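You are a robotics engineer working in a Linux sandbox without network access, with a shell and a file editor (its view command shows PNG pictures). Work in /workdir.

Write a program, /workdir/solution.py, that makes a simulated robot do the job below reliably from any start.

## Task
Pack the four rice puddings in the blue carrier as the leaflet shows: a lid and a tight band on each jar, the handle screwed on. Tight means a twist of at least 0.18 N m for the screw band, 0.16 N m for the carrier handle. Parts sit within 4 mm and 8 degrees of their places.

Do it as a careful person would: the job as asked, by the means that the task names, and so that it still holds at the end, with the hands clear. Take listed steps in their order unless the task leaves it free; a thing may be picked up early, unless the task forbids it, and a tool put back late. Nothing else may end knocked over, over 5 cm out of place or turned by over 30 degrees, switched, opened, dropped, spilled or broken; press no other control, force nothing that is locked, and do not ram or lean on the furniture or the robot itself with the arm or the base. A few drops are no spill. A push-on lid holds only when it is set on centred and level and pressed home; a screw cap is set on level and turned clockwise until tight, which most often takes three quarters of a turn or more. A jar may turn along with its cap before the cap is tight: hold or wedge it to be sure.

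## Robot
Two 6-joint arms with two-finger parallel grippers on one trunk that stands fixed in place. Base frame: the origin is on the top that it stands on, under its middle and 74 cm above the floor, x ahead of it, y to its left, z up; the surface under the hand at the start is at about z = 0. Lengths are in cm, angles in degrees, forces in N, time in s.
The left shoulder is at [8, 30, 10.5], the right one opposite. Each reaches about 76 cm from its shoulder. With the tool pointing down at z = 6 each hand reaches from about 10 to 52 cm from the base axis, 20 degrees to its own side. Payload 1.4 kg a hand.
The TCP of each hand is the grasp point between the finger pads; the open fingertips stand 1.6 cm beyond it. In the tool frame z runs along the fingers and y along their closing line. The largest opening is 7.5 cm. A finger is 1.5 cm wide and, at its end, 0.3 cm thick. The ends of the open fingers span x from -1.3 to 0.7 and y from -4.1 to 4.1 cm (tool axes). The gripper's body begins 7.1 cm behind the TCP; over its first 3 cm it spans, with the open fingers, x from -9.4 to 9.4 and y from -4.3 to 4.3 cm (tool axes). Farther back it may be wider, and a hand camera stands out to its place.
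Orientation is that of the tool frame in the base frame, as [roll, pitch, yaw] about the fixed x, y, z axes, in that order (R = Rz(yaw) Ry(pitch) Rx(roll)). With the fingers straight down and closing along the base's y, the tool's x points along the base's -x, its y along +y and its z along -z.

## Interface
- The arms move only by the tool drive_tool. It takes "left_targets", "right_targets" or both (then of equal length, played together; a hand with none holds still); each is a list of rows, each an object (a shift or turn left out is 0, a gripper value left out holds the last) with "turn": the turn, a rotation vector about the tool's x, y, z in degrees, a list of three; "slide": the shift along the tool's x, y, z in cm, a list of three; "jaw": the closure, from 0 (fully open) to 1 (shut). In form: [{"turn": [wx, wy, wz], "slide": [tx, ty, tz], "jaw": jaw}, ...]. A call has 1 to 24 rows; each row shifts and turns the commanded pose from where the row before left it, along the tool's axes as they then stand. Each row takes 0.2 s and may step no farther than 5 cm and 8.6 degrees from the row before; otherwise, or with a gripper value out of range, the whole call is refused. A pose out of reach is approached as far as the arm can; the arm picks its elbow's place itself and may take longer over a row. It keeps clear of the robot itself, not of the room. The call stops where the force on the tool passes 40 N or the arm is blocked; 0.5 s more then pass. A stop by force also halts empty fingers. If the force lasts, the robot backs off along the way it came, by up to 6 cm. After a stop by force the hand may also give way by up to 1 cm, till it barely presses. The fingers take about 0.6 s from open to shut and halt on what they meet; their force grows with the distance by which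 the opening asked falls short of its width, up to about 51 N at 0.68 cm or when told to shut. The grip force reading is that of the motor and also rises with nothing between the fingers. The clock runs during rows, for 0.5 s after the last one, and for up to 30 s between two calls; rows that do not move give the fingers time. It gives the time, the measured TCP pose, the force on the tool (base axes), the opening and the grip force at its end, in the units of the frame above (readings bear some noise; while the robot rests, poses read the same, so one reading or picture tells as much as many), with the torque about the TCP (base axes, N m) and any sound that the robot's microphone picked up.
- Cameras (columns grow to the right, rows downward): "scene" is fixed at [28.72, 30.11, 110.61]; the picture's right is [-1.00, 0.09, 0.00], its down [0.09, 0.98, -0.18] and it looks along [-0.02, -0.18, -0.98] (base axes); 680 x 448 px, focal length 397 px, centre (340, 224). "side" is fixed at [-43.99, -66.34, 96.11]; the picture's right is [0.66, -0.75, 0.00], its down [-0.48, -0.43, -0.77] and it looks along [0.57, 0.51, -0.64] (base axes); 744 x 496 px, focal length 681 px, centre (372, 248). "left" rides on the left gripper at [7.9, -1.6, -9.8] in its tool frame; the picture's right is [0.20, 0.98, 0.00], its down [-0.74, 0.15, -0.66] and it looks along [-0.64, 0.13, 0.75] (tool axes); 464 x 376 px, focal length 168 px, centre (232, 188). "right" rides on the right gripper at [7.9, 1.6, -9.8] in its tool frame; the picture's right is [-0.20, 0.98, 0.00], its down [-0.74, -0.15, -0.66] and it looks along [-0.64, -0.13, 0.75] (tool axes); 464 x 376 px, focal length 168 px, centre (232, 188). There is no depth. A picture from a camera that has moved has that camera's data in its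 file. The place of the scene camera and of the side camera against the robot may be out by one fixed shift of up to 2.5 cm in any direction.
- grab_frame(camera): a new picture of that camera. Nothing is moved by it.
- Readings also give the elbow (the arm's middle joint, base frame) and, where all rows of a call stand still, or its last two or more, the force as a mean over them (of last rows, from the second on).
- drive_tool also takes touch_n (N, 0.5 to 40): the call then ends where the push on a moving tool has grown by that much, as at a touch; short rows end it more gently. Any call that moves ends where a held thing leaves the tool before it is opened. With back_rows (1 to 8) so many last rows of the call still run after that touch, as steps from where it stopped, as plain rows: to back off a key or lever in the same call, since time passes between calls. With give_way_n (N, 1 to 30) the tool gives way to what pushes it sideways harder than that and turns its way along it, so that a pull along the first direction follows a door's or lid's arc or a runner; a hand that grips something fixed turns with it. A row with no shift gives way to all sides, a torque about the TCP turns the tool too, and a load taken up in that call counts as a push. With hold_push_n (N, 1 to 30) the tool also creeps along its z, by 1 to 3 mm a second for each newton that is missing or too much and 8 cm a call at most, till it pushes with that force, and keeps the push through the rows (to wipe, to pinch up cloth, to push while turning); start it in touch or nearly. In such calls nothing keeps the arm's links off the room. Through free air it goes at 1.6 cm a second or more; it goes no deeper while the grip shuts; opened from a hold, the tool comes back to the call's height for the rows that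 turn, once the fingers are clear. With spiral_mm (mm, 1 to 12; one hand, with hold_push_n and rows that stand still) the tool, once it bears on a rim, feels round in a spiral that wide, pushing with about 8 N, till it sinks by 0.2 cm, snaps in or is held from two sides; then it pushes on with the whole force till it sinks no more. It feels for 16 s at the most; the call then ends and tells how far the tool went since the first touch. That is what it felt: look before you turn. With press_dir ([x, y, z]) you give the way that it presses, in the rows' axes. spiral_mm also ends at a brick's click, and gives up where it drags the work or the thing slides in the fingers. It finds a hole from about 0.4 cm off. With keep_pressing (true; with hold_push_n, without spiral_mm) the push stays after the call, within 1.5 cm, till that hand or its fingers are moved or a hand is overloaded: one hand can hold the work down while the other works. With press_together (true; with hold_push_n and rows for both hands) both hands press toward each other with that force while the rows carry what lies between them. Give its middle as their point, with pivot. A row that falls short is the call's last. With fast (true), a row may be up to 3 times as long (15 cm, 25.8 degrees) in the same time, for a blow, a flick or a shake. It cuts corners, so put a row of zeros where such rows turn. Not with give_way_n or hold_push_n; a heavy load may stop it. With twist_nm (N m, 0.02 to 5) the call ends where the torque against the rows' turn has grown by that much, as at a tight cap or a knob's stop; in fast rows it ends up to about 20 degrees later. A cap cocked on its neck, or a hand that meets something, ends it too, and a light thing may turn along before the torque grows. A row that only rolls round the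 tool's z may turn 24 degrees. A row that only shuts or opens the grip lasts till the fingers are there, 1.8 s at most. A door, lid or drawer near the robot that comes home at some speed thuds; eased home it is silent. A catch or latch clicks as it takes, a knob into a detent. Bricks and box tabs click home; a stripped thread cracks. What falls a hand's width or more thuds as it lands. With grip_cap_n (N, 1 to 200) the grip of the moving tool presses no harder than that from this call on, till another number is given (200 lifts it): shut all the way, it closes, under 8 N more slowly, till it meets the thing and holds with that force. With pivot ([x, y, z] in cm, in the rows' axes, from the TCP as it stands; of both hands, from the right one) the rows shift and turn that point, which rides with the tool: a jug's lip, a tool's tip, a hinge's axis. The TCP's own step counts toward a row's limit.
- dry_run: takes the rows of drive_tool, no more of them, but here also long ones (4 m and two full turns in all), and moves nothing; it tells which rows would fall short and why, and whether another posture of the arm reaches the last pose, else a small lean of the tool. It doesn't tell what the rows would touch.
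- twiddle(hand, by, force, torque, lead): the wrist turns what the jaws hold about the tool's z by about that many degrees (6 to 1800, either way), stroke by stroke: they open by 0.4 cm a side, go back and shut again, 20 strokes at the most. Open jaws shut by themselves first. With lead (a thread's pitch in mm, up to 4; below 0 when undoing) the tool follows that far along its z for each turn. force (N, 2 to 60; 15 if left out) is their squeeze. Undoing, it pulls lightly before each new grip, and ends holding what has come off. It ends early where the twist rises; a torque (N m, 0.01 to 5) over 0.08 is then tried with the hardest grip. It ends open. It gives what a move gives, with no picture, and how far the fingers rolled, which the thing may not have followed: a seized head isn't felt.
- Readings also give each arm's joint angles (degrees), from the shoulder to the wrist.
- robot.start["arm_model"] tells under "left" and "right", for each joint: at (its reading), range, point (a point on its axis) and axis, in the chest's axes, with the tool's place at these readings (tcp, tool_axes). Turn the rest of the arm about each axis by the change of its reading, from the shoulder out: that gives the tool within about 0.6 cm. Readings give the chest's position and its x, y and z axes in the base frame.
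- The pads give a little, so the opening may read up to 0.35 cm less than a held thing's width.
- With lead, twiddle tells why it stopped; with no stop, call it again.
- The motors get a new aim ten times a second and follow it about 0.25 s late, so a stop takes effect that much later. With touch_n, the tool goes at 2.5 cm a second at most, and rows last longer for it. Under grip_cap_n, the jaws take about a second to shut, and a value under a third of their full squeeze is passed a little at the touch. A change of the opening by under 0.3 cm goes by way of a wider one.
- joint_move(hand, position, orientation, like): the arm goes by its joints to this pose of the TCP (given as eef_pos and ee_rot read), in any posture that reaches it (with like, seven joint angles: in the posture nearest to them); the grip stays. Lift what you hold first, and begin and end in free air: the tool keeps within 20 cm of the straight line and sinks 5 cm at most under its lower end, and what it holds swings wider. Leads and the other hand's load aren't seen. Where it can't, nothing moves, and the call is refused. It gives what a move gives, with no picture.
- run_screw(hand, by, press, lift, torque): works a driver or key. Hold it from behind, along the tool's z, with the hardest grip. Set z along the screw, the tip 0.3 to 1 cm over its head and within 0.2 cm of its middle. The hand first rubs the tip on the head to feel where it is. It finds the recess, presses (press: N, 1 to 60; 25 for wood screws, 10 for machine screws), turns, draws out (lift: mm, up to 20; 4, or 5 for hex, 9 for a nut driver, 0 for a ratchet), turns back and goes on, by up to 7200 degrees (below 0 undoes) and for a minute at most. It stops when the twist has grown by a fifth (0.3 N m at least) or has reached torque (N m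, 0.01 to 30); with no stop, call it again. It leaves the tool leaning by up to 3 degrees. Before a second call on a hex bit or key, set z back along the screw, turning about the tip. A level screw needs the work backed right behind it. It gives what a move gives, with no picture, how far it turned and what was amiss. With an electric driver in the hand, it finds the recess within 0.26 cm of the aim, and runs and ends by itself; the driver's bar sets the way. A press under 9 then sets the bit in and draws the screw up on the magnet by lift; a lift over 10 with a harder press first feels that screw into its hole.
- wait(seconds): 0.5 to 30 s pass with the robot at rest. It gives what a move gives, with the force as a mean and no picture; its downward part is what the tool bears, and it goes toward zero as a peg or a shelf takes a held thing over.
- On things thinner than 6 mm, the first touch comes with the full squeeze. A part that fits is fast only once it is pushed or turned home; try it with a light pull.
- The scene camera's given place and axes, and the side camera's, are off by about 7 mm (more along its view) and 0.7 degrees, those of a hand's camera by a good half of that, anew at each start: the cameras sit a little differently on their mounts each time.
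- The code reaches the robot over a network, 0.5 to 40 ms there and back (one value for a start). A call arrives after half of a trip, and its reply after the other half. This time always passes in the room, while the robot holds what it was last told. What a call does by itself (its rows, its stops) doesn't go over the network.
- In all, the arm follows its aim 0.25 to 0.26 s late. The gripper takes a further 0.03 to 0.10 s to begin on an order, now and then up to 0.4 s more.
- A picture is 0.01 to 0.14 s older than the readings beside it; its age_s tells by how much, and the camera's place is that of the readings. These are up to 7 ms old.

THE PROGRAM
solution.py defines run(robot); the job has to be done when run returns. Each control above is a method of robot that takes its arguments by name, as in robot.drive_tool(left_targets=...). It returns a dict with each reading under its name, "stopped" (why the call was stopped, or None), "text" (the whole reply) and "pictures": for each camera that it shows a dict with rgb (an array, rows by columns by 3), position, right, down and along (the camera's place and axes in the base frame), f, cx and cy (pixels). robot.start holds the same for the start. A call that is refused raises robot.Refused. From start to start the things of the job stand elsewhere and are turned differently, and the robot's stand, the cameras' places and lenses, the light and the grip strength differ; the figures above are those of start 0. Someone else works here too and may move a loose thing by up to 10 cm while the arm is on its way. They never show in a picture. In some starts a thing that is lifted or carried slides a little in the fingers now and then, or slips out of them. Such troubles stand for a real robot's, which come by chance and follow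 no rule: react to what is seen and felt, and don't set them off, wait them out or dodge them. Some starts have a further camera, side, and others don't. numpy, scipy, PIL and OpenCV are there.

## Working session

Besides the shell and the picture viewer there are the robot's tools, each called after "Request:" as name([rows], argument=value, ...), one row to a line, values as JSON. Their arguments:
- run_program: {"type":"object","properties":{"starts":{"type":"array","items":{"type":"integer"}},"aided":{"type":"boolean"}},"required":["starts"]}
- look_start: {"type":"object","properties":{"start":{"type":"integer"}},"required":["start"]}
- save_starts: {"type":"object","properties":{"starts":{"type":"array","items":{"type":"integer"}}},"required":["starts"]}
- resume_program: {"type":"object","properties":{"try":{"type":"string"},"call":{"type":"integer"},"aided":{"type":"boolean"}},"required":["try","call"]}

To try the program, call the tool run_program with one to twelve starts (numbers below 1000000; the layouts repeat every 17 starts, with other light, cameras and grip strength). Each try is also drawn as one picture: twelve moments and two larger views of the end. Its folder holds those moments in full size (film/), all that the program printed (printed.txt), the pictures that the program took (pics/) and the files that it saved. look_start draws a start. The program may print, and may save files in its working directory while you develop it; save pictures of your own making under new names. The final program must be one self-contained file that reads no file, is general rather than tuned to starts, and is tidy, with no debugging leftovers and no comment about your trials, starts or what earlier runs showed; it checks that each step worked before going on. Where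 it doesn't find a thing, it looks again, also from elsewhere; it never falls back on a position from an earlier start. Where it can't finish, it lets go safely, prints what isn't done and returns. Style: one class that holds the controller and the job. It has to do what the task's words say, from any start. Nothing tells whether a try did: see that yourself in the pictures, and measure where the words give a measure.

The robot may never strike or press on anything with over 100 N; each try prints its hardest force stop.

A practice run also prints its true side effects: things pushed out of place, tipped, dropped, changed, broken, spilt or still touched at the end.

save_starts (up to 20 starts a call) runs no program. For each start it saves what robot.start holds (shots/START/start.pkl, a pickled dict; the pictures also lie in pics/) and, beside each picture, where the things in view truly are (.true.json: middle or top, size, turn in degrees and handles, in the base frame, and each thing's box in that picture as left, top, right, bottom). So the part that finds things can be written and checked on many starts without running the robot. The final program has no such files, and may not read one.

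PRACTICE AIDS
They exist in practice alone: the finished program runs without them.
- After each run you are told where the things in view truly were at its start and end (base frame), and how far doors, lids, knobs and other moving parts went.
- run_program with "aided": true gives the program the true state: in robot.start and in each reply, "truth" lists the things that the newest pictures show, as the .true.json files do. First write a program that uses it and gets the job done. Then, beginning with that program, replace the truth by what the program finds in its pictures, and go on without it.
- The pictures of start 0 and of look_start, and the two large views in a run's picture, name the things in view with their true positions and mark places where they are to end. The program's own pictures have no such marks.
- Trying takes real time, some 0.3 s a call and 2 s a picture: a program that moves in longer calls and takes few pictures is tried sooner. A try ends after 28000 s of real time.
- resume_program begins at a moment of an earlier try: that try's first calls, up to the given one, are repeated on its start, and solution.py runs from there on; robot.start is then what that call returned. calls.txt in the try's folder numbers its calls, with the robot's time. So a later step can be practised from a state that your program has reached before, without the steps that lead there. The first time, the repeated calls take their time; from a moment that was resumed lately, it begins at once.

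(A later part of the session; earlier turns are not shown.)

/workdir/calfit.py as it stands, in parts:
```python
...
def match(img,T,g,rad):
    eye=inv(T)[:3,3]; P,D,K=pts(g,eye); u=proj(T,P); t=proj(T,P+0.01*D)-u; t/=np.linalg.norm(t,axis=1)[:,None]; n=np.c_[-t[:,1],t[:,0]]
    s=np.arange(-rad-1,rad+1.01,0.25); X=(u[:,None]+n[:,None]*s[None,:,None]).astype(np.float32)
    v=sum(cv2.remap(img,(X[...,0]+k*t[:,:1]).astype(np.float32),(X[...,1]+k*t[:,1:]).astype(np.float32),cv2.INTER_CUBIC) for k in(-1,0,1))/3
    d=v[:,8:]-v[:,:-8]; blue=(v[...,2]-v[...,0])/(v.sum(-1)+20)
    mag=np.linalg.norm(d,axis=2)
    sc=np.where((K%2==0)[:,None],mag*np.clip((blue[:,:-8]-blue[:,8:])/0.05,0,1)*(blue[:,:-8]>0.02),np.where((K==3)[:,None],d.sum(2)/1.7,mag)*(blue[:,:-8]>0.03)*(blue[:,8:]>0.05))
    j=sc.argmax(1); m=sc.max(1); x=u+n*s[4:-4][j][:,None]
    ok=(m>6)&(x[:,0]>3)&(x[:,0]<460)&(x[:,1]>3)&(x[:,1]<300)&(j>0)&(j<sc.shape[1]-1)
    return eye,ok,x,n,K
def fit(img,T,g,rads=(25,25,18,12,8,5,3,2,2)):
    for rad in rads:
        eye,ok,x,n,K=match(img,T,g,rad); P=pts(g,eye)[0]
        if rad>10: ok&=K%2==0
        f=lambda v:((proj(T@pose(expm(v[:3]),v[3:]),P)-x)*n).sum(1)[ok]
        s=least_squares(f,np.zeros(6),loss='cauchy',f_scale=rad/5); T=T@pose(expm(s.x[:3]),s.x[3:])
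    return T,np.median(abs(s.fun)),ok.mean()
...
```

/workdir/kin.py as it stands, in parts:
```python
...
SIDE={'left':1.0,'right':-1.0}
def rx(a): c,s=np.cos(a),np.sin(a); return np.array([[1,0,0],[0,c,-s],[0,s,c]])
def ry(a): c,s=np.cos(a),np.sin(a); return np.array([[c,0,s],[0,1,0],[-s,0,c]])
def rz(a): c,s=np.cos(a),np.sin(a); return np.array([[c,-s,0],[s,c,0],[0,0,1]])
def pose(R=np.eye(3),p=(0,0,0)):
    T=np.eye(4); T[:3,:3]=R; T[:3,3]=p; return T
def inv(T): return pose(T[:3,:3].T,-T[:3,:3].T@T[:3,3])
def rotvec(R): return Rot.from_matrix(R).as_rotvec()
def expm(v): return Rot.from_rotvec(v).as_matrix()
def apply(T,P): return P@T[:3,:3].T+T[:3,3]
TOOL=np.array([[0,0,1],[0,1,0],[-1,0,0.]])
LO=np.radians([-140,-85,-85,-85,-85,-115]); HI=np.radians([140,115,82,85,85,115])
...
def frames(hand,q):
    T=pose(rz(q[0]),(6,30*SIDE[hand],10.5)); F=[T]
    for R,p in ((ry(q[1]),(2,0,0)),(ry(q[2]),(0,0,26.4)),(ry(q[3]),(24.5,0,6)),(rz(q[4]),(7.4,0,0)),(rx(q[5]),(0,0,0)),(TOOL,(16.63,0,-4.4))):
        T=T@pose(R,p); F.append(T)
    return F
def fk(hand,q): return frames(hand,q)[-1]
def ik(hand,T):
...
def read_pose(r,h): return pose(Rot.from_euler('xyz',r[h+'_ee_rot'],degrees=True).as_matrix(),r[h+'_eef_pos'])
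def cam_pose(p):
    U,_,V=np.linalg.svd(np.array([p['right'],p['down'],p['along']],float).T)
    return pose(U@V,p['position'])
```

View /workdir/v/a.png

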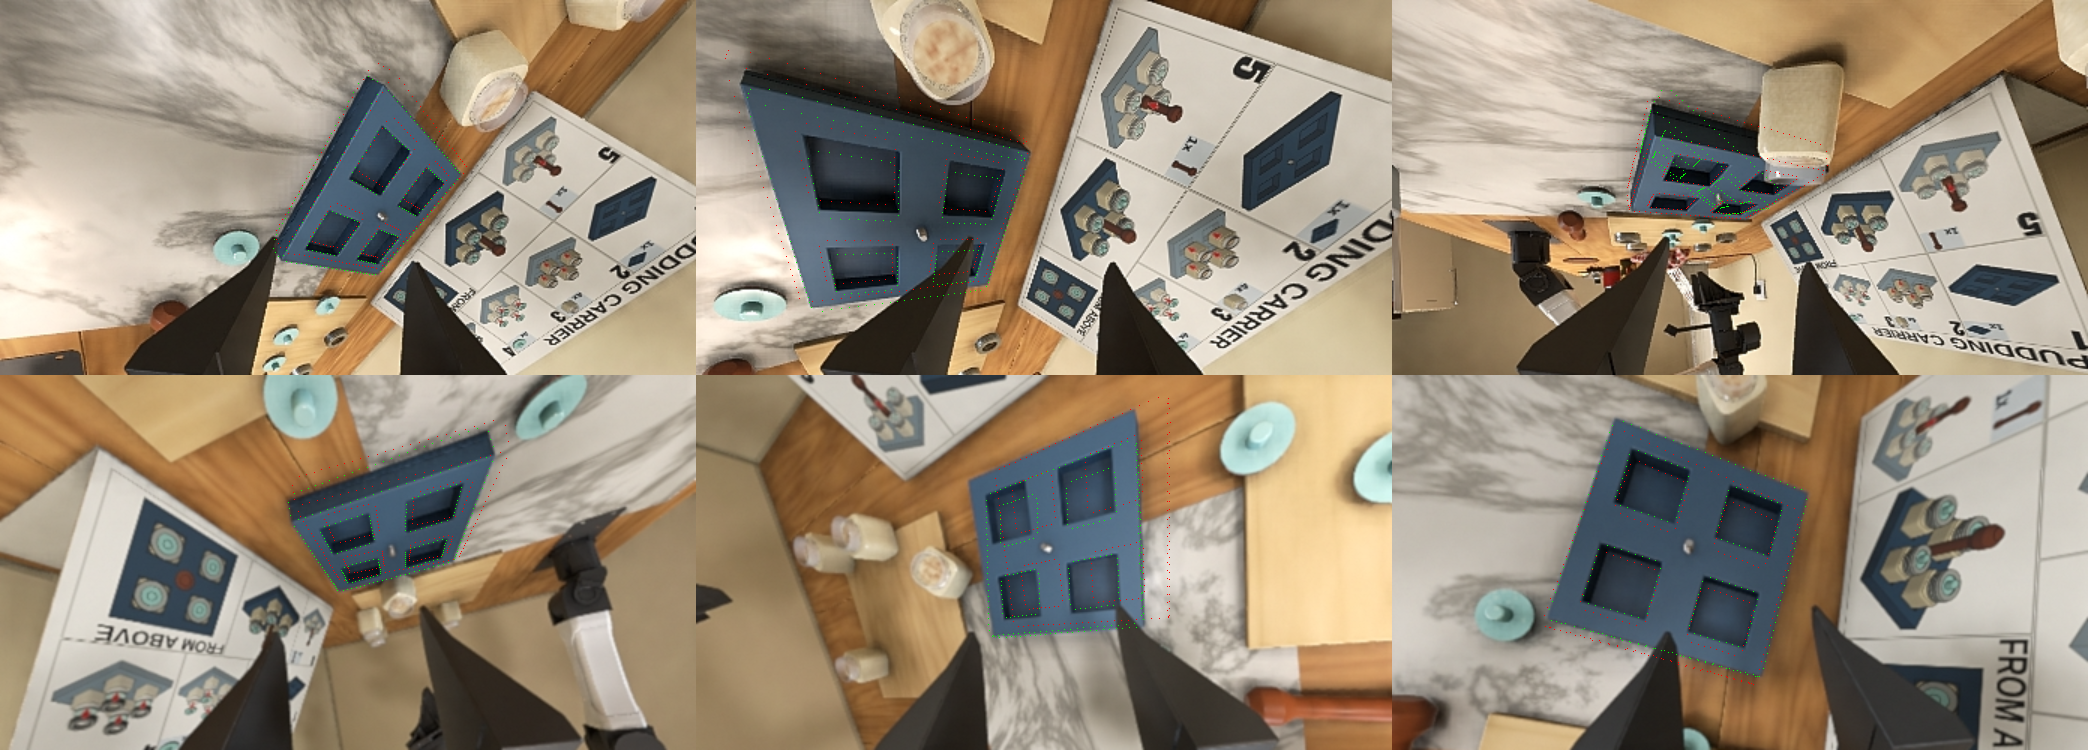

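```bash
cd /workdir; python3 - <<'E'
s=open('calfit.py').read()
s=s.replace("x=u+n*s[4:-4][j][:,None]","jj=np.clip(j,2,sc.shape[1]-3); I=np.arange(len(j)); a,b,c=mag[I,jj-2],mag[I,jj],mag[I,jj+2]; x=u+n*(s[4:-4][jj]+np.clip(0.25*(a-c)/np.minimum(a-2*b+c,-1e-3),-.5,.5))[:,None]")
open('calfit.py','w').write(s)
E
cat > calmodel.py <<'E'
from calfit import *
def grav(h,q):
    F=frames(h,q); m=[(1,(0,0,13),1.2),(2,(12,0,5),0.9),(3,(4,0,2),0.45),(4,(3,0,0),0.4),(5,(8,0,0),0.6)]
    ax=[2,1,1,1,2,0]; t=np.zeros(6)
    for j in range(6):
        for k,c,w in m:
            if k>=j: t[j]+=np.cross(apply(F[k],np.array(c,float))-F[j][:3,3],[0,0,-9.81*w])@F[j][:3,ax[j]]/100
    return t
def model(v,e,M,mode):
    h=e['h']; q=e['q']; d=v[:6].copy()
    if 'g' in mode: d=d+v[12:18]*e['g']
    if 'b' in mode: d=d+v[18:24]*np.tanh(e['g']/0.05)
    if 'd' in mode: d=d+v[24:30]*np.sign(e['qc']-e['qa'])
    if 's' in mode: d=d+v[30:36]*q
    return pose(expm(np.r_[np.radians(v[36:38]),0]*('B' in mode)),v[38:41])@fk(h,q+np.radians(d))@pose(p=v[9:12])@M@pose(expm(np.radians(v[6:9])))
def err(v,e,M,W,mode):
    A=model(v,e,M,mode)@e['T']; return np.r_[A[:3,3]-W[:3,3],np.degrees(rotvec(A[:3,:3]@W[:3,:3].T))]
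SIG=np.r_[[3]*6,[.5]*3,[.4]*3,[1]*6,[1]*6,[1]*6,[1]*6,[1]*2,[.1,.1,.2]]
def solve(L,M,W,mode):
    sig=SIG.copy()
    if 'B' in mode: sig[38:]=1
    s=least_squares(lambda v:np.r_[np.concatenate([err(v,e,M,W,mode)/[.1,.1,.1,.3,.3,.3] for e in L]),v/sig],np.zeros(41),loss='soft_l1',max_nfev=12)
    return s.x,np.array([err(s.x,e,M,W,mode) for e in L])
if __name__=='__main__':
  for run in sys.argv[1:]:
    W,log=pickle.load(open(f'runs/{run}/fit.pkl','rb')); raw=pickle.load(open(f'runs/{run}/cal.pkl','rb'))[1]
    for e,r in zip(log,raw): e['img']=r['p']['rgb'].astype(np.float32); e['q']=ik(e['h'],read_pose(e['r'],e['h'])); e['g']=grav(e['h'],e['q'])
    out={}
    for h in SIDE:
        L=[e for e in log if e['h']==h]; Ms=[inv(read_pose(e['r'],h))@cam_pose(e['p']) for e in L]
        M=pose(Rot.from_matrix([m[:3,:3] for m in Ms]).mean().as_matrix(),np.mean([m[:3,3] for m in Ms],0))
        for e in L: e['q']=ik(h,cam_pose(e['p'])@inv(M))
        v,_=solve([e for e in L if e['ok']>0.8],M,W,'g')
        for e in L: e['T'],e['res'],e['ok']=fit(e['img'],inv(model(v,e,M,'g'))@W,[3,4.62,2.71,9.5],(8,5,3,2,2))
        L=[e for e in L if e['ok']>0.7]; out[h]=([{k:x for k,x in e.items() if k!='img'} for e in L],M,W)
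        print(run,h,len(L),np.median([e['res'] for e in L]))
        for mode in('','g','gb','gd','gs','gB','gbdsB'):
            v,R=solve(L,M,W,mode); print('%6s'%mode,np.median(abs(R),0)*1.48,'off',v[:6],'cam',v[6:12])
        print('   g',v[12:18],'b',v[18:24],'d',v[24:30],'s',v[30:36],'B',v[36:])
    pickle.dump(out,open(f'runs/{run}/fit2.pkl','wb'))
E
time python3 calmodel.py 003_start11 003_start3
```

```text
003_start11 left 30 0.16721739868798197
       [0.08 0.1  0.14 0.29 0.53 0.21] off [-0.17  0.38 -0.72  0.7   0.97  1.66] cam [-0.08  0.14  0.23  0.24 -0.11 -0.22]
     g [0.07 0.09 0.11 0.28 0.37 0.2 ] off [-0.18  0.37 -1.03  0.68  1.    1.64] cam [-0.06  0.15  0.25  0.23 -0.13 -0.46]
    gb [0.05 0.07 0.11 0.29 0.38 0.2 ] off [-0.17  0.29 -0.64 -0.41  1.01  1.65] cam [-0.06  0.15  0.24  0.23 -0.12 -0.49]
    gd [0.05 0.08 0.11 0.28 0.41 0.17] off [-0.2   0.43 -1.07  0.54  1.01  1.64] cam [-0.05  0.16  0.24  0.25 -0.11 -0.45]
    gs [0.07 0.07 0.11 0.29 0.37 0.18] off [-0.19  0.12 -1.27  0.01  1.    1.64] cam [-0.06  0.15  0.24  0.24 -0.12 -0.46]
    gB [0.08 0.07 0.07 0.1  0.15 0.16] off [-0.39  0.6  -0.57 -0.04  0.83  1.31] cam [-0.02  0.09  0.15  0.21 -0.07 -0.29]
 gbdsB [0.03 0.04 0.04 0.08 0.18 0.07] off [-0.31  0.66 -0.66 -0.3   0.85  1.42] cam [-0.02  0.1   0.15  0.25 -0.05 -0.15]
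   g [ 0.    0.07  0.08  0.27 -0.01 -0.  ] b [-0.    0.07 -0.07  0.23  0.1   0.  ] d [-0.15 -0.04 -0.04 -0.   -0.04 -0.03] s [ 0.03 -0.02  0.31  0.13 -0.19 -0.04] B [-0.11 -1.04  0.14  0.03  0.28]
003_start11 right 30 0.12459913231963056
       [0.08 0.07 0.06 0.21 0.15 0.15] off [-0.61  0.33 -0.36  3.71  0.68  5.13] cam [ 0.2  -0.35  0.32  0.21 -0.   -0.4 ]
     g [0.06 0.08 0.08 0.15 0.12 0.16] off [-0.59  0.02 -0.43  3.55  0.69  4.97] cam [ 0.19 -0.47  0.43  0.22  0.04 -0.28]
    gb [0.06 0.07 0.08 0.17 0.16 0.15] off [-0.55 -0.02 -0.28  2.06  0.67  5.04] cam [ 0.18 -0.45  0.42  0.22  0.03 -0.3 ]
    gd [0.06 0.07 0.07 0.12 0.17 0.13] off [-0.61  0.4  -1.42  3.91  0.68  6.18] cam [ 0.17  0.36 -0.49  0.26 -0.24 -0.25]
    gs [0.06 0.07 0.08 0.11 0.15 0.14] off [-0.61 -0.23 -0.36  2.37  0.69  4.65] cam [ 0.18 -0.67  0.7   0.22  0.1  -0.28]
    gB [0.06 0.07 0.06 0.15 0.14 0.13] off [-0.45  0.11 -1.18  3.67  0.83  6.46] cam [ 0.18  0.4  -0.54  0.25 -0.25 -0.22]
 gbdsB [0.05 0.05 0.06 0.13 0.15 0.09] off [-0.59 -0.08 -0.06  0.89  0.78  3.7 ] cam [ 0.16 -1.35  1.55  0.19  0.32 -0.23]
   g [0.   0.07 0.11 0.7  0.17 0.  ] b [ 0.   -0.06 -0.05  0.94  0.11  0.  ] d [-0.11 -0.01  0.01  0.   -0.05 -0.06] s [0.16 0.08 0.34 0.76 0.01 0.02] B [-0.09 -0.29  1.31 -0.57  0.37]
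003_start3 left 30 0.1313040994579563
       [0.06 0.09 0.06 0.15 0.22 0.14] off [ 0.54  0.18 -0.32  1.42 -0.56  1.23] cam [ 0.15  0.08  0.1   0.14  0.01 -0.15]
     g [0.06 0.1  0.06 0.14 0.25 0.16] off [ 0.52 -0.02 -1.03  1.6  -0.55  1.22] cam [ 0.16  0.07  0.09  0.14  0.01 -0.13]
    gb [0.06 0.1  0.05 0.14 0.26 0.14] off [ 0.53 -0.04 -0.91  1.47 -0.56  1.23] cam [ 0.16  0.08  0.1   0.14  0.01 -0.13]
    gd [0.05 0.07 0.05 0.15 0.24 0.1 ] off [ 0.6   0.34 -1.4   1.67 -0.57  1.3 ] cam [ 0.14  0.08  0.1   0.14  0.01 -0.06]
    gs [0.05 0.08 0.06 0.13 0.26 0.13] off [ 0.39  0.15 -1.44  1.36 -0.56  1.25] cam [ 0.13  0.09  0.11  0.15  0.02 -0.08]
    gB [0.06 0.08 0.07 0.13 0.15 0.15] off [ 0.37 -0.23 -0.36  1.21 -0.64  1.01] cam [ 0.15  0.05  0.06  0.14  0.03 -0.19]
 gbdsB [0.06 0.05 0.08 0.1  0.18 0.07] off [ 0.43  0.11 -0.62  0.44 -0.63  1.13] cam [ 0.13  0.06  0.07  0.15  0.04 -0.04]
   g [0.   0.05 0.11 0.3  0.27 0.  ] b [ 0.    0.01 -0.07  0.05  0.06 -0.  ] d [-0.11 -0.02 -0.03 -0.04 -0.03 -0.07] s [-0.05  0.08  0.31  0.48 -0.1   0.01] B [ 0.05 -0.33  0.37  0.02  0.25]
003_start3 right 28 0.15548028077420908
       [0.06 0.11 0.04 0.16 0.17 0.17] off [ 0.39  0.45 -0.18  3.94 -0.39  1.05] cam [-0.23  0.01  0.04 -0.22 -0.03 -0.05]
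     g [0.09 0.1  0.03 0.08 0.17 0.19] off [ 0.42 -0.29  0.12  3.83 -0.39  1.01] cam [-0.22 -0.05  0.08 -0.23 -0.02 -0.04]
    gb [0.06 0.1  0.04 0.1  0.16 0.2 ] off [ 0.44 -0.27 -0.22  3.3  -0.4   1.1 ] cam [-0.22 -0.    0.04 -0.23 -0.03 -0.02]
    gd [0.09 0.1  0.04 0.19 0.17 0.12] off [ 0.39  0.14  0.46  1.92 -0.45  0.62] cam [-0.2  -0.26  0.4  -0.24  0.04  0.12]
    gs [0.07 0.09 0.05 0.08 0.17 0.16] off [ 0.48 -0.25 -0.61  3.47 -0.39  1.07] cam [-0.23 -0.    0.04 -0.22 -0.03 -0.03]
    gB [0.07 0.08 0.05 0.1  0.14 0.13] off [ 0.6  -0.1  -0.21  3.76 -0.29  1.28] cam [-0.2  -0.    0.04 -0.23 -0.03  0.04]
 gbdsB [0.07 0.06 0.05 0.16 0.15 0.08] off [ 0.61 -0.01  0.13  1.01 -0.34  0.94] cam [-0.2  -0.19  0.33 -0.24  0.03  0.12]
   g [0.   0.09 0.14 0.67 0.12 0.  ] b [ 0.   -0.01  0.1   0.72  0.12  0.  ] d [-0.12 -0.01 -0.01  0.02 -0.06 -0.09] s [-0.02 -0.01  0.28  0.79 -0.03  0.03] B [ 0.04 -0.33  1.89 -0.36  0.56]
real	0m43.301s
user	1m13.103s
sys	0m0.251s
```

```bash
cd /workdir
cat > xcore.py <<'E'
import pickle,sys
np.set_printoptions(precision=2,suppress=True,linewidth=200)
LINKS=[(1,(0,0,13),1.2),(2,(12,0,5),0.9),(3,(4,0,2),0.45),(4,(3,0,0),0.4),(5,(8,0,0),0.6)]
def grav(h,q):
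    F=frames(h,q); ax=[2,1,1,1,2,0]; t=np.zeros(6)
    for j in range(6):
        for k,c,w in LINKS:
            if k>=j: t[j]+=np.cross(apply(F[k],np.array(c,float))-F[j][:3,3],[0,0,-9.81*w])@F[j][:3,ax[j]]/100
    return t
SAG=np.radians([0,.07,.1,.4,.2,0])
def tool(p,yaw,lean): return pose(rz(np.radians(yaw))@ry(np.pi-np.radians(lean)),p)
def up(T,z): T=T.copy(); T[2,3]+=z; return T
class X:
    def __init__(s,robot,off):
        s.robot=robot; s.r=robot.start; s.off={h:np.radians(off[h]) for h in SIDE}; s.cmd={h:read_pose(s.r,h) for h in SIDE}; s.log=[]; s.out=open('log.txt','w'); s.truth=s.r.get('truth')
    def p(s,*a): print(*a,file=s.out,flush=True)
    def true(s,h,T=None):
        q=ik(h,read_pose(s.r,h) if T is None else T); return fk(h,q+s.off[h]+SAG*grav(h,q))
    def read(s,h,T):
        q=ik(h,T); q=q-s.off[h]-SAG*grav(h,q)
        if (q<LO).any() or (q>HI).any(): s.p('LIMIT',np.degrees(q))
        return fk(h,q)
    def rows(s,h,Tb,mode,cm,deg):
        Ta=s.cmd[h]; qa,qb=ik(h,Ta),ik(h,Tb); w=rotvec(Ta[:3,:3].T@Tb[:3,:3])
        for n in range(1,200):
            Ts=[fk(h,qa+(qb-qa)*i/n) if mode=='j' else pose(Ta[:3,:3]@expm(w*i/n),Ta[:3,3]+(Tb[:3,3]-Ta[:3,3])*i/n) for i in range(n+1)]
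            out=s.torows(Ts)
            if all(np.linalg.norm(o['turn'])<deg and np.linalg.norm(o['slide'])<cm for o in out): return out
    def torows(s,Ts): return [{'turn':np.degrees(rotvec(d[:3,:3])).tolist(),'slide':d[:3,3].tolist()} for d in [inv(a)@b for a,b in zip(Ts,Ts[1:])]]
    def drive(s,h,rows,**kw):
        for i in range(0,len(rows),24):
            s.r=s.robot.drive_tool(**{h+'_targets':rows[i:i+24]},**kw)
            extra=[l for l in s.r['text'].split('\n') if not l.startswith(('t:','left_','right_','chest')) and 'joints allow' not in l]
            if extra or s.r['stopped']: s.p('   !',s.r['stopped'],extra)
            if s.r['stopped']: break
    def go(s,h,T,mode='l',cm=4,deg=8.4,jaw=None,**kw):
        Tb=s.read(h,T); rows=s.rows(h,Tb,mode,cm,deg)
        if jaw is not None: rows[0]['jaw']=jaw
        s.drive(h,rows,**kw); s.cmd[h]=read_pose(s.r,h) if s.r['stopped'] else Tb
    def settle(s,h,T,tol=0.05,n=4):
        for i in range(n):
            E=inv(s.true(h))@T
            if np.linalg.norm(E[:3,3])<tol: break
            s.drive(h,s.torows([np.eye(4),E])); s.cmd[h]=s.cmd[h]@E
        E=inv(s.true(h))@T; s.p('   settle',i,E[:3,3],np.degrees(rotvec(E[:3,:3])))
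    def jaw(s,h,j,**kw): s.drive(h,[{'jaw':j}],**kw)
    def pic(s,c,tag=''):
        g=s.robot.grab_frame(camera=c); s.truth=g.get('truth')
        s.log.append({'tag':tag,'c':c,'p':g['pictures'][c],'truth':s.truth,'T':{h:s.true(h) for h in SIDE},'r':{a:b for a,b in s.r.items() if a not in('pictures','truth','text')}})
    def st(s,h,tag):
        r=s.r; s.p(tag,r['t'],s.true(h)[:3,3],'F',r[h+'_contact_force'],'M',r[h+'_wrist_torque'],'w',r[h+'_grip_width'],r[h+'_finger_force'])
    def near(s,name,p):
        L=[t for t in s.truth if t['name']==name]
        return min(L,key=lambda t:np.linalg.norm(np.array(t['centre'])[:len(p)]-p)) if L else None
    def obj(s,name,p,tag=''):
        t=s.near(name,p); s.p('   ',tag,name,t and (t['centre'],t['yaw'],t['tilt'])); return t
    def save(s): pickle.dump(s.log,open('log.pkl','wb'))
E
cat > getoff.py <<'E'
from calmodel import *
out=pickle.load(open(f'runs/{sys.argv[1]}/fit2.pkl','rb')); O={};MM={}
for h,(L,M,W) in out.items():
    def full(x): v=np.zeros(41); v[:12]=x[:12]; v[12:18]=[0,.07,.1,.4,.2,0]; return v
    s=least_squares(lambda x:np.r_[np.concatenate([err(full(x),e,M,W@pose(rz(np.radians(x[12]))),'g')/[.1,.1,.1,.3,.3,.3] for e in L]),x[:12]/SIG[:12],x[12]/.3],np.zeros(13),loss='soft_l1')
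    O[h]=s.x[:6].round(2).tolist(); MM[h]=(pose(p=s.x[9:12])@M@pose(expm(np.radians(s.x[6:9])))).round(5).tolist()
print('OFF=',O); print('MOUNT=',MM)
E
python3 getoff.py 003_start3 > off3.py; python3 getoff.py 003_start11 > off11.py; head -1 off3.py off11.py
cat > exp2.py <<'E'
def run(robot):
    x=X(robot,OFF)
    try: body(x)
    finally: x.save()
def body(x):
    h='right'
    # left camera looks horizontally toward -y
    M=np.array(MOUNT['left'])
    TL=tool((0,0,0),-70,70); TL[:3,3]=np.array([26,8,17])-TL[:3,:3]@M[:3,3]
    x.go('left',TL,'j'); eye=(x.true('left')@M)[:3,3]; x.p(eye)
    for yaw in (0,90):
        x.go(h,tool((24,-17,10),yaw,0),'j'); x.pic('left','grip'); x.pic('scene','grip'); x.pic('side','grip')
    x.go(h,tool((26,-8,13),0,0),'j',jaw=1); x.pic('left','grip')
    for name,p,z,w in (('pudding jar lid',(33.8,-22.3),1+1.2+1.6,0.5),('screw band',(24.7,-26.5),1+0.3+1.6,0)):
        T=tool((*p,z),10,15); x.go(h,up(T,9),'j',jaw=w); x.go(h,up(T,3)); x.settle(h,up(T,3)); x.pic(h,'pre'); x.go(h,T,cm=1); x.settle(h,T); x.st(h,'down'); x.pic(h,'down')
        x.jaw(h,1,grip_cap_n=20); x.st(h,'shut'); x.pic(h,'shut'); x.obj(name,p); x.go(h,up(T,9)); x.pic(h,'held'); x.obj(name,p); x.st(h,'held')
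        x.go(h,tool((26,-3,eye[2]+0.8),10,15),'j'); x.pic('left','side'); x.obj(name,(26,-3,16)); x.st(h,'show')
        x.go(h,tool((26,-4,eye[2]-2),60,55),'j'); x.pic('left','under'); x.obj(name,(26,-3,16))
        x.go(h,up(T,9),'j'); x.go(h,up(T,1)); x.go(h,up(T,-1),cm=.3,touch_n=4); x.st(h,'touch'); x.jaw(h,w); x.go(h,up(T,9))
    # jar close-ups
    h='left'
    for yaw,lean,d,z in ((19,35,4,9),(19,20,0,10),(64,35,4,9),(64,20,0,10)):
        x.go(h,tool((28.7-d*np.cos(np.radians(yaw)),43.8-d*np.sin(np.radians(yaw)),15),yaw,20),'j')
        x.go(h,tool((28.7-d*np.cos(np.radians(yaw)),43.8-d*np.sin(np.radians(yaw)),z+1),yaw,lean+(20 if d else 0)),'j'); x.pic(h,'jar')
    T=tool((28.7,43.8,5.7),64,20); x.settle(h,up(T,5)); x.go(h,T,cm=1); x.settle(h,T); x.pic(h,'down'); x.jaw(h,1,grip_cap_n=25); x.st(h,'shut'); x.go(h,up(T,9)); x.pic(h,'held'); x.obj('pudding jar',(28.7,43.8)); x.st(h,'held')
    M=np.array(MOUNT['right']); TL=tool((0,0,0),70,70); TL[:3,3]=np.array([26,-8,17])-TL[:3,:3]@M[:3,3]
    x.go('right',TL,'j')
    for yaw in(0,-45):
        x.go(h,tool((26,7,17),yaw,20),'j'); x.pic('right','side'); x.obj('pudding jar',(26,7,16)); x.pic(h,'held')
    x.go(h,tool((30,25,17),0,20),'j')
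    x.go('right',tool((24,-15,10),30,0),'j'); x.pic('right','handle')
    x.go('right',tool((22,-16,7),30,-10),'j'); x.pic('right','handle')
    x.go('right',tool((19,-21,8),90,30),'j'); x.pic('right','handle')
E
cat kin.py off3.py xcore.py exp2.py > solution.py
```

```text
==> off3.py <==
OFF= {'left': [0.76, 0.0, -1.74, 1.81, -0.5, 1.23], 'right': [-1.3, 1.34, -3.39, 4.91, -0.46, 1.28]}

==> off11.py <==
OFF= {'left': [-0.26, -0.13, -1.66, 0.96, 0.98, 1.68], 'right': [-2.09, 0.37, -1.89, 3.92, 0.64, 5.62]}
```

Request:
run_program(starts=[3], aided=true)

```text
start 3: the program crashed; ended at 13 s after 14 calls; force stops 0; side effects: none; picture: runs/004_start3/film.png
truly, at the start (base frame, cm): jar carrier middle [36.7, 3.5, 2.0], turned -97.0 degrees; pudding jar middle [47.2, 31.4, 4.3], turned -89.0 degrees; pudding jar lid middle [39.0, -15.0, 2.1], turned -167.0 degrees; pudding jar middle [28.7, 43.8, 4.3], turned -26.0 degrees; pudding jar lid middle [33.8, -22.3, 2.1], turned 54.0 degrees; pudding jar middle [38.3, 18.7, 4.1], turned 39.0 degrees; pudding jar lid middle [34.6, -31.3, 2.1], turned 69.0 degrees; pudding jar middle [48.6, 43.1, 4.3], turned -42.0 degrees; pudding jar lid middle [21.9, -4.8, 1.1], turned -179.0 degrees; screw band middle [47.8, -27.0, 1.8], turned -171.0 degrees; screw band middle [44.5, -40.0, 1.8], turned 111.0 degrees; screw band middle [26.3, -37.1, 1.8], turned 122.0 degrees; screw band middle [24.7, -26.5, 1.8], turned 86.0 degrees; carrier handle middle [16.3, -18.6, 1.6], turned 175.0 degrees; pudding board middle [34.3, 33.3, 0.5], turned -94.0 degrees; lid board middle [35.1, -27.3, 1.0], turned -94.0 degrees
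truly, at the end (base frame, cm): jar carrier middle [36.7, 3.5, 2.0], turned -97.0 degrees; pudding jar middle [47.2, 31.4, 4.3], turned -89.0 degrees; pudding jar lid middle [39.0, -15.0, 2.1], turned -167.0 degrees; pudding jar middle [28.7, 43.8, 4.3], turned -26.0 degrees; pudding jar lid middle [33.8, -22.3, 2.1], turned 54.0 degrees; pudding jar middle [38.3, 18.7, 4.1], turned 39.0 degrees; pudding jar lid middle [34.6, -31.3, 2.1], turned 69.0 degrees; pudding jar middle [48.6, 43.1, 4.3], turned -42.0 degrees; pudding jar lid middle [21.9, -4.8, 1.1], turned -179.0 degrees; screw band middle [47.8, -27.0, 1.8], turned -171.0 degrees; screw band middle [44.5, -40.0, 1.8], turned 111.0 degrees; screw band middle [26.3, -37.1, 1.8], turned 122.0 degrees; screw band middle [24.7, -26.5, 1.8], turned 86.0 degrees; carrier handle middle [16.3, -18.6, 1.6], turned 175.0 degrees; lid board middle [35.1, -27.3, 1.0], turned -94.0 degrees; pudding carrier leaflet middle [63.0, 3.0, 13.3], turned -90.0 degrees
Traceback (most recent call last):
  File "solution.py", line 98, in run
    try: body(x)
         ~~~~^^^
  File "solution.py", line 110, in body
    T=tool((*p,z),10,15); x.go(h,up(T,9),'j',jaw=w); x.go(h,up(T,3)); x.settle(h,up(T,3)); x.pic(h,'pre'); x.go(h,T,cm=1); x.settle(h,T); x.st(h,'down'); x.pic(h,'down')
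                                                                      ~~~~~~~~^^^^^^^^^^^
  File "solution.py", line 82, in settle
    s.drive(h,s.torows([np.eye(4),E])); s.cmd[h]=s.cmd[h]@E
    ~~~~~~~^^^^^^^^^^^^^^^^^^^^^^^^^^^
  File "solution.py", line 70, in drive
    s.r=s.robot.drive_tool(**{h+'_targets':rows[i:i+24]},**kw)
        ~~~~~~~~~~~~~~~~~~^^^^^^^^^^^^^^^^^^^^^^^^^^^^^^^^^^^^
Refused: row 1 steps farther than a row can; nothing moved
```

```bash
cd /workdir; cut -c1-400 runs/004_start3/log.txt; python3 -c "
import pickle,cv2,numpy as np
log=pickle.load(open('runs/004_start3/log.pkl','rb'))
L=[e['p']['rgb'][:376,:,::-1] for e in log]
cv2.imwrite('v/a.png',np.vstack([np.hstack(L[:3]),np.hstack(L[3:6])]))"
```

```text
[25.84  7.95 16.91]
   ! None ['right hand out of reach, approached as far as the arm can: row 10 (row 10: the arm would meet the other arm; short by 0.4 cm and 3.0 degrees)']
```

View /workdir/v/a.png

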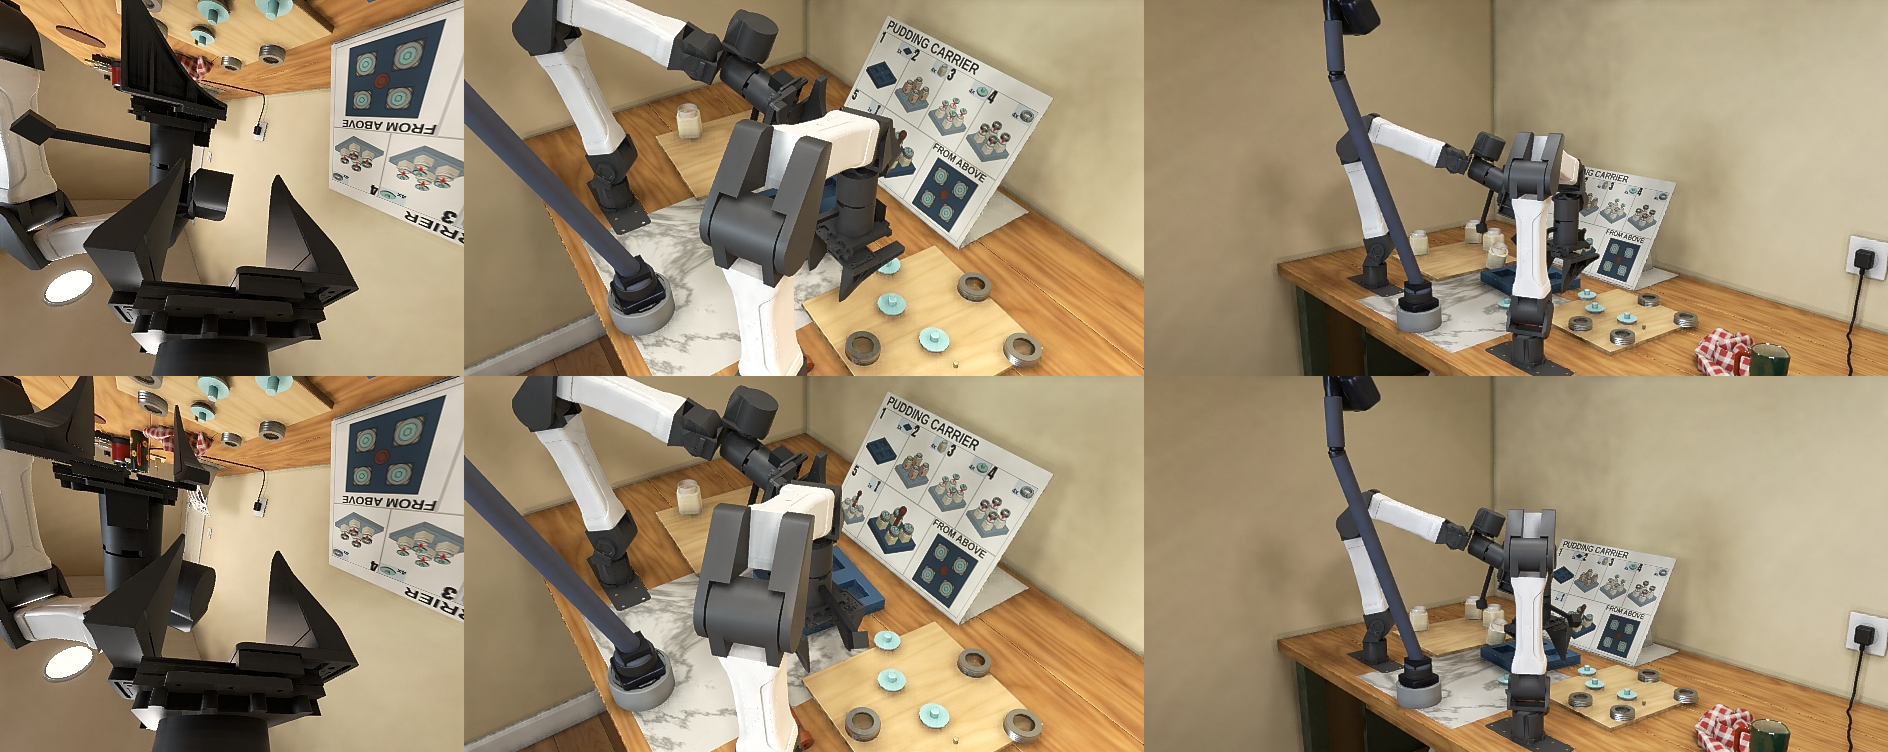

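```bash
cd /workdir; cat > calm2.py <<'E'
from calmodel import *
AX=[2,1,1,1,2,0]
def fkx(h,q,dq,tr,ro):
    T=pose(p=(6,30*SIDE[h],10.5)); q=q+dq
    for i,(R,p) in enumerate(((rz(q[0]),(0,0,0)),(ry(q[1]),(2,0,0)),(ry(q[2]),(0,0,26.4)),(ry(q[3]),(24.5,0,6)),(rz(q[4]),(7.4,0,0)),(rx(q[5]),(0,0,0)),(TOOL,(16.63,0,-4.4)))):
        T=T@pose(expm(ro[i])@R if ro[i].any() else R,p+tr[i])
    return T
def run(L,M,W,trs,ros,extra=''):
    n=6+3*len(trs)+3*len(ros)+1+6*len(extra)
    def E(v):
        tr=np.zeros((7,3)); ro=np.zeros((7,3)); tr[trs]=v[6:6+3*len(trs)].reshape(-1,3); k=6+3*len(trs); ro[ros]=np.radians(v[k:k+3*len(ros)]).reshape(-1,3); k+=3*len(ros)
        Wv=W@pose(rz(np.radians(v[k]))); k+=1; out=[]
        for e in L:
            d=v[:6]+(np.array([0,.07,.1,.4,.2,0])*e['g'] if 'g' not in extra else 0)
            for i,c in enumerate(extra): d=d+v[k+6*i:k+6*i+6]*{'g':e['g'],'d':np.sign(e['qc']-e['qa']),'s':e['q'],'b':np.tanh(e['g']/.05)}[c]
            A=fkx(e['h'],e['q'],np.radians(d),tr,ro)@M@e['T']; out.append(np.r_[A[:3,3]-Wv[:3,3],np.degrees(rotvec(A[:3,:3]@Wv[:3,:3].T))])
        return np.array(out)
    sig=np.r_[[4]*6,[2]*(3*len(trs)),[1]*(3*len(ros)),.3,[1]*6*len(extra)]
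    s=least_squares(lambda v:np.r_[(E(v)/[.07,.07,.07,.2,.2,.15]).ravel(),v/sig],np.zeros(n),loss='soft_l1',max_nfev=10)
    print(trs,ros,extra,'cost %.0f'%s.cost,'off',s.x[:6],'|',s.x[6:])
if __name__=='__main__':
  for r,h in(('003_start3','right'),('003_start11','right'),('003_start11','left')):
    L,M,W=pickle.load(open(f'runs/{r}/fit2.pkl','rb'))[h]; print(r,h)
    run(L,M,W,[6],[6])
    for k in range(5): run(L,M,W,[k,6],[6])
    run(L,M,W,[0,6],[0,6]); run(L,M,W,[0,6],[0,6],'d')
E
python3 calm2.py
```

```text
003_start3 right
[6] [6]  cost 159 off [-1.31  1.38 -3.46  4.97 -0.45  1.18] | [ 0.63  0.06  0.3   0.07 -0.17 -0.05 -1.91]
[0, 6] [6]  cost 71 off [ 0.54 -0.23 -0.27  3.49 -0.41  1.15] | [ 1.83 -0.3   0.19  0.05 -0.03  0.27  0.07 -0.21 -0.03 -0.03]
[1, 6] [6]  cost 109 off [-1.38 -0.51  0.02  3.47 -0.42  1.13] | [ 0.85  0.06  0.7   0.67  0.01  0.3   0.07 -0.21 -0.03 -1.92]
[2, 6] [6]  cost 140 off [-1.52 -0.03 -1.1   4.08 -0.45  1.18] | [ 0.58  0.17  0.47  0.68  0.05  0.29  0.07 -0.18 -0.05 -2.13]
[3, 6] [6]  cost 122 off [-1.41 -0.19  0.62  2.52 -0.45  1.15] | [ 0.49  0.1   1.17  0.64  0.02  0.27  0.07 -0.21  0.   -1.98]
[4, 6] [6]  cost 127 off [-1.45  0.18 -1.13  3.9  -0.48  1.3 ] | [-0.41  0.13  0.66  0.77  0.01  0.29 -0.05 -0.19 -0.03 -2.06]
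[0, 6] [0, 6]  cost 66 off [ 0.78 -0.45 -0.14  3.45 -0.28  1.  ] | [ 2.19 -0.58  0.21  0.05 -0.03  0.27 -0.28 -0.09  0.31  0.36 -0.21 -0.    0.46]
[0, 6] [0, 6] d cost 50 off [ 0.46 -0.1   0.11  3.05 -0.36  0.89] | [ 1.88 -0.41  0.41  0.07 -0.02  0.26 -0.08 -0.18  0.24  0.43 -0.2   0.03  0.09 -0.13 -0.01 -0.    0.06 -0.09 -0.07]
003_start11 right
[6] [6]  cost 104 off [-2.1   0.37 -1.9   3.95  0.65  4.37] | [-0.05  0.02 -0.2   1.33  0.25 -0.03 -1.63]
[0, 6] [6]  cost 77 off [-0.55 -0.26 -0.42  3.18  0.67  3.  ] | [ 1.21 -0.48  0.19 -0.3   0.1  -0.27  2.67  0.21 -0.03 -0.05]
[1, 6] [6]  cost 81 off [-2.21 -0.65 -0.23  3.38  0.66  5.71] | [ 0.48  0.1   0.32 -0.03 -0.1  -0.22 -0.03  0.22 -0.01 -1.72]
[2, 6] [6]  cost 95 off [-2.34 -0.35 -0.71  3.52  0.61  5.68] | [ 0.31  0.22  0.23 -0.05 -0.08 -0.22  0.02  0.25 -0.02 -1.89]
[3, 6] [6]  cost 85 off [-2.22 -0.41  1.11  1.81  0.67  4.5 ] | [ 0.17  0.11  1.02 -0.05 -0.03 -0.21  1.17  0.23  0.04 -1.71]
[4, 6] [6]  cost 89 off [-2.28 -0.36 -0.81  3.65  0.61  6.8 ] | [-0.07  0.17  0.39 -0.02 -0.18 -0.22 -1.12  0.23 -0.01 -1.81]
[0, 6] [0, 6]  cost 88 off [-0.4   0.02  0.84  1.8   0.74  2.95] | [ 0.95 -0.47  0.85 -0.22  0.1  -0.25 -0.06 -0.28 -0.38  2.9   0.25 -0.01 -0.39]
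[0, 6] [0, 6] d cost 78 off [-0.45 -0.02  0.86  1.8   0.83  2.87] | [ 0.9  -0.44  0.78 -0.24  0.08 -0.26 -0.14 -0.41 -0.43  2.82  0.19  0.06 -0.32 -0.08 -0.06 -0.01  0.09 -0.07 -0.09]
003_start11 left
[6] [6]  cost 132 off [-0.26 -0.14 -1.66  0.96  0.98  1.68] | [-0.15 -0.07 -0.21  0.1   0.02  0.21 -0.15]
[0, 6] [6]  cost 122 off [-0.1  -0.26 -0.01 -0.47  0.94  1.7 ] | [-0.03 -0.09  0.66 -0.18 -0.07 -0.24  0.1  -0.    0.23 -0.01]
[1, 6] [6]  cost 122 off [-0.19 -0.16  0.04 -0.64  0.97  1.78] | [-0.05 -0.05  0.75 -0.15 -0.07 -0.23  0.02  0.    0.21 -0.09]
[2, 6] [6]  cost 128 off [-0.17 -0.51 -0.8   0.5   1.    1.68] | [ 0.15 -0.08  0.23 -0.14 -0.05 -0.22  0.1   0.01  0.2  -0.05]
[3, 6] [6]  cost 131 off [-0.24 -0.29 -0.6   0.08  0.98  1.68] | [-0.   -0.03  0.4  -0.15 -0.05 -0.22  0.1   0.01  0.2  -0.13]
[4, 6] [6]  cost 131 off [-0.24 -0.32 -1.55  1.07  0.99  1.72] | [ 0.07 -0.03  0.1  -0.15 -0.06 -0.22  0.06  0.01  0.2  -0.13]
[0, 6] [0, 6]  cost 63 off [-0.37  0.12  0.67 -1.06  0.81  1.3 ] | [ 0.14 -0.01  0.61 -0.38 -0.06 -0.22  0.11 -0.91 -0.02  0.04  0.01  0.16  0.01]
[0, 6] [0, 6] d cost 47 off [-0.36  0.4   0.19 -0.86  0.86  1.31] | [ 0.02  0.04  0.57 -0.32 -0.04 -0.24  0.06 -0.87 -0.02  0.08  0.03  0.16  0.   -0.12 -0.06  0.02  0.04 -0.01 -0.06]
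```

```bash
cd /workdir
cat > getoff.py <<'E'
from calmodel import *
out=pickle.load(open(f'runs/{sys.argv[1]}/fit2.pkl','rb')); O={};MM={};B={}
for h,(L,M,W) in out.items():
    def full(x): v=np.zeros(41); v[:12]=x[:12]; v[12:18]=[0,.07,.1,.4,.2,0]; v[24:30]=[-.12,0,0,0,-.05,-.07]; v[36:]=x[12:]; return v
    s=least_squares(lambda x:np.r_[np.concatenate([err(full(x),e,M,W,'gdB')/[.07,.07,.07,.2,.2,.15] for e in L]),x[:12]/SIG[:12],x[12:]/[.7,.7,2,2,1]],np.zeros(17),loss='soft_l1')
    O[h]=s.x[:6].round(2).tolist(); MM[h]=(pose(p=s.x[9:12])@M@pose(expm(np.radians(s.x[6:9])))).round(5).tolist(); B[h]=s.x[12:].round(2).tolist()
print('OFF=',O,';BASE=',B); print('MOUNT=',MM)
E
python3 getoff.py 003_start3 > off3.py; python3 getoff.py 003_start11 > off11.py; head -qn1 off3.py off11.py
python3 - <<'E'
s=open('xcore.py').read()
s=s.replace("return fk(h,q+s.off[h]+SAG*grav(h,q))","return s.B[h]@fk(h,q+s.off[h]+SAG*grav(h,q))").replace("q=ik(h,T); q=q-s.off","q=ik(h,inv(s.B[h])@T); q=q-s.off").replace("s.log=[];","s.log=[]; s.B={h:pose(expm(np.radians([*BASE[h][:2],0])),BASE[h][2:]) for h in SIDE};")
s=s.replace("if s.r['stopped'] else Tb","if s.r['stopped'] or 'out of reach' in s.r['text'] else Tb").replace("s.drive(h,s.torows([np.eye(4),E]))","s.drive(h,s.rows(h,s.cmd[h]@E,'l',4,8))")
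open('xcore.py','w').write(s)
s=open('exp2.py').read()
s=s.replace("TL=tool((0,0,0),-70,70); TL[:3,3]=np.array([26,8,17])","TL=tool((0,0,0),-30,70); TL[:3,3]=np.array([22,12,17])").replace("TL=tool((0,0,0),70,70); TL[:3,3]=np.array([26,-8,17])","TL=tool((0,0,0),30,70); TL[:3,3]=np.array([20,-8,17])")
s=s.replace("for yaw in (0,90):\n        x.go(h,tool((24,-17,10),yaw,0),'j'); x.pic('left','grip'); x.pic('scene','grip'); x.pic('side','grip')","for yaw in (25,115):\n        x.go(h,tool((32,-13,10),yaw,0),'j'); x.pic('left','grip'); x.pic('scene','grip')")
s=s.replace("tool((26,-8,13),0,0)","tool((31,-6,12),25,0)").replace("(26,-3,","(33,-2,").replace("(26,-4,","(33,-2,").replace("eye[2]+0.8),10,15","eye[2]+0.8),40,15").replace("(26,7,","(31,7,").replace("for yaw in(0,-45)","for yaw in(-35,-80)")
open('exp2.py','w').write(s)
E
cat kin.py off3.py xcore.py exp2.py > solution.py
```

```text
OFF= {'left': [0.43, -0.45, 0.3, 0.3, -0.65, 1.07], 'right': [0.64, -0.2, -0.33, 3.46, -0.33, 1.33]} ;BASE= {'left': [0.24, -0.17, 0.45, 0.02, 0.32], 'right': [-0.2, -0.14, 1.89, -0.43, 0.11]}
OFF= {'left': [-0.39, 0.29, 0.45, -1.03, 0.83, 1.33], 'right': [-0.47, -0.15, -0.82, 3.4, 0.78, 5.63]} ;BASE= {'left': [0.1, -0.87, 0.23, 0.04, 0.49], 'right': [-0.24, -0.11, 1.25, -0.62, -0.02]}
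```

Request:
run_program(starts=[3], aided=true)

```text
start 3: the program ran to its end; ended at 98 s after 99 calls; force stops 0; side effects: pud jar is still touched; picture: runs/005_start3/film.png
truly, at the start (base frame, cm): jar carrier middle [36.7, 3.5, 2.0], turned -97.0 degrees; pudding jar middle [47.2, 31.4, 4.3], turned -89.0 degrees; pudding jar lid middle [39.0, -15.0, 2.1], turned -167.0 degrees; pudding jar middle [28.7, 43.8, 4.3], turned -26.0 degrees; pudding jar lid middle [33.8, -22.3, 2.1], turned 54.0 degrees; pudding jar middle [38.3, 18.7, 4.1], turned 39.0 degrees; pudding jar lid middle [34.6, -31.3, 2.1], turned 69.0 degrees; pudding jar middle [48.6, 43.1, 4.3], turned -42.0 degrees; pudding jar lid middle [21.9, -4.8, 1.1], turned -179.0 degrees; screw band middle [47.8, -27.0, 1.8], turned -171.0 degrees; screw band middle [44.5, -40.0, 1.8], turned 111.0 degrees; screw band middle [26.3, -37.1, 1.8], turned 122.0 degrees; screw band middle [24.7, -26.5, 1.8], turned 86.0 degrees; carrier handle middle [16.3, -18.6, 1.6], turned 175.0 degrees; pudding board middle [34.3, 33.3, 0.5], turned -94.0 degrees; lid board middle [35.1, -27.3, 1.0], turned -94.0 degrees
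truly, at the end (base frame, cm): jar carrier middle [36.7, 3.5, 2.0], turned -97.0 degrees; pudding jar middle [47.2, 31.4, 4.3], turned -89.0 degrees; pudding jar lid middle [39.0, -15.0, 2.1], turned -167.0 degrees; pudding jar middle [29.7, 24.9, 15.2], turned -90.0 degrees; pudding jar lid middle [33.5, -22.1, 2.1], turned 54.0 degrees; pudding jar middle [38.3, 18.7, 4.1], turned 39.0 degrees; pudding jar lid middle [34.7, -31.3, 2.1], turned 69.0 degrees; pudding jar middle [48.6, 43.1, 4.3], turned -42.0 degrees; pudding jar lid middle [21.9, -4.8, 1.1], turned -179.0 degrees; screw band middle [47.8, -27.0, 1.8], turned -171.0 degrees; screw band middle [44.5, -40.0, 1.8], turned 111.0 degrees; screw band middle [26.3, -37.1, 1.8], turned 122.0 degrees; screw band middle [24.7, -26.5, 1.8], turned 86.0 degrees; carrier handle middle [16.3, -18.6, 1.6], turned 175.0 degrees; pudding board middle [34.3, 33.3, 0.5], turned -94.0 degrees; lid board middle [35.2, -27.3, 1.0], turned -94.0 degrees
```

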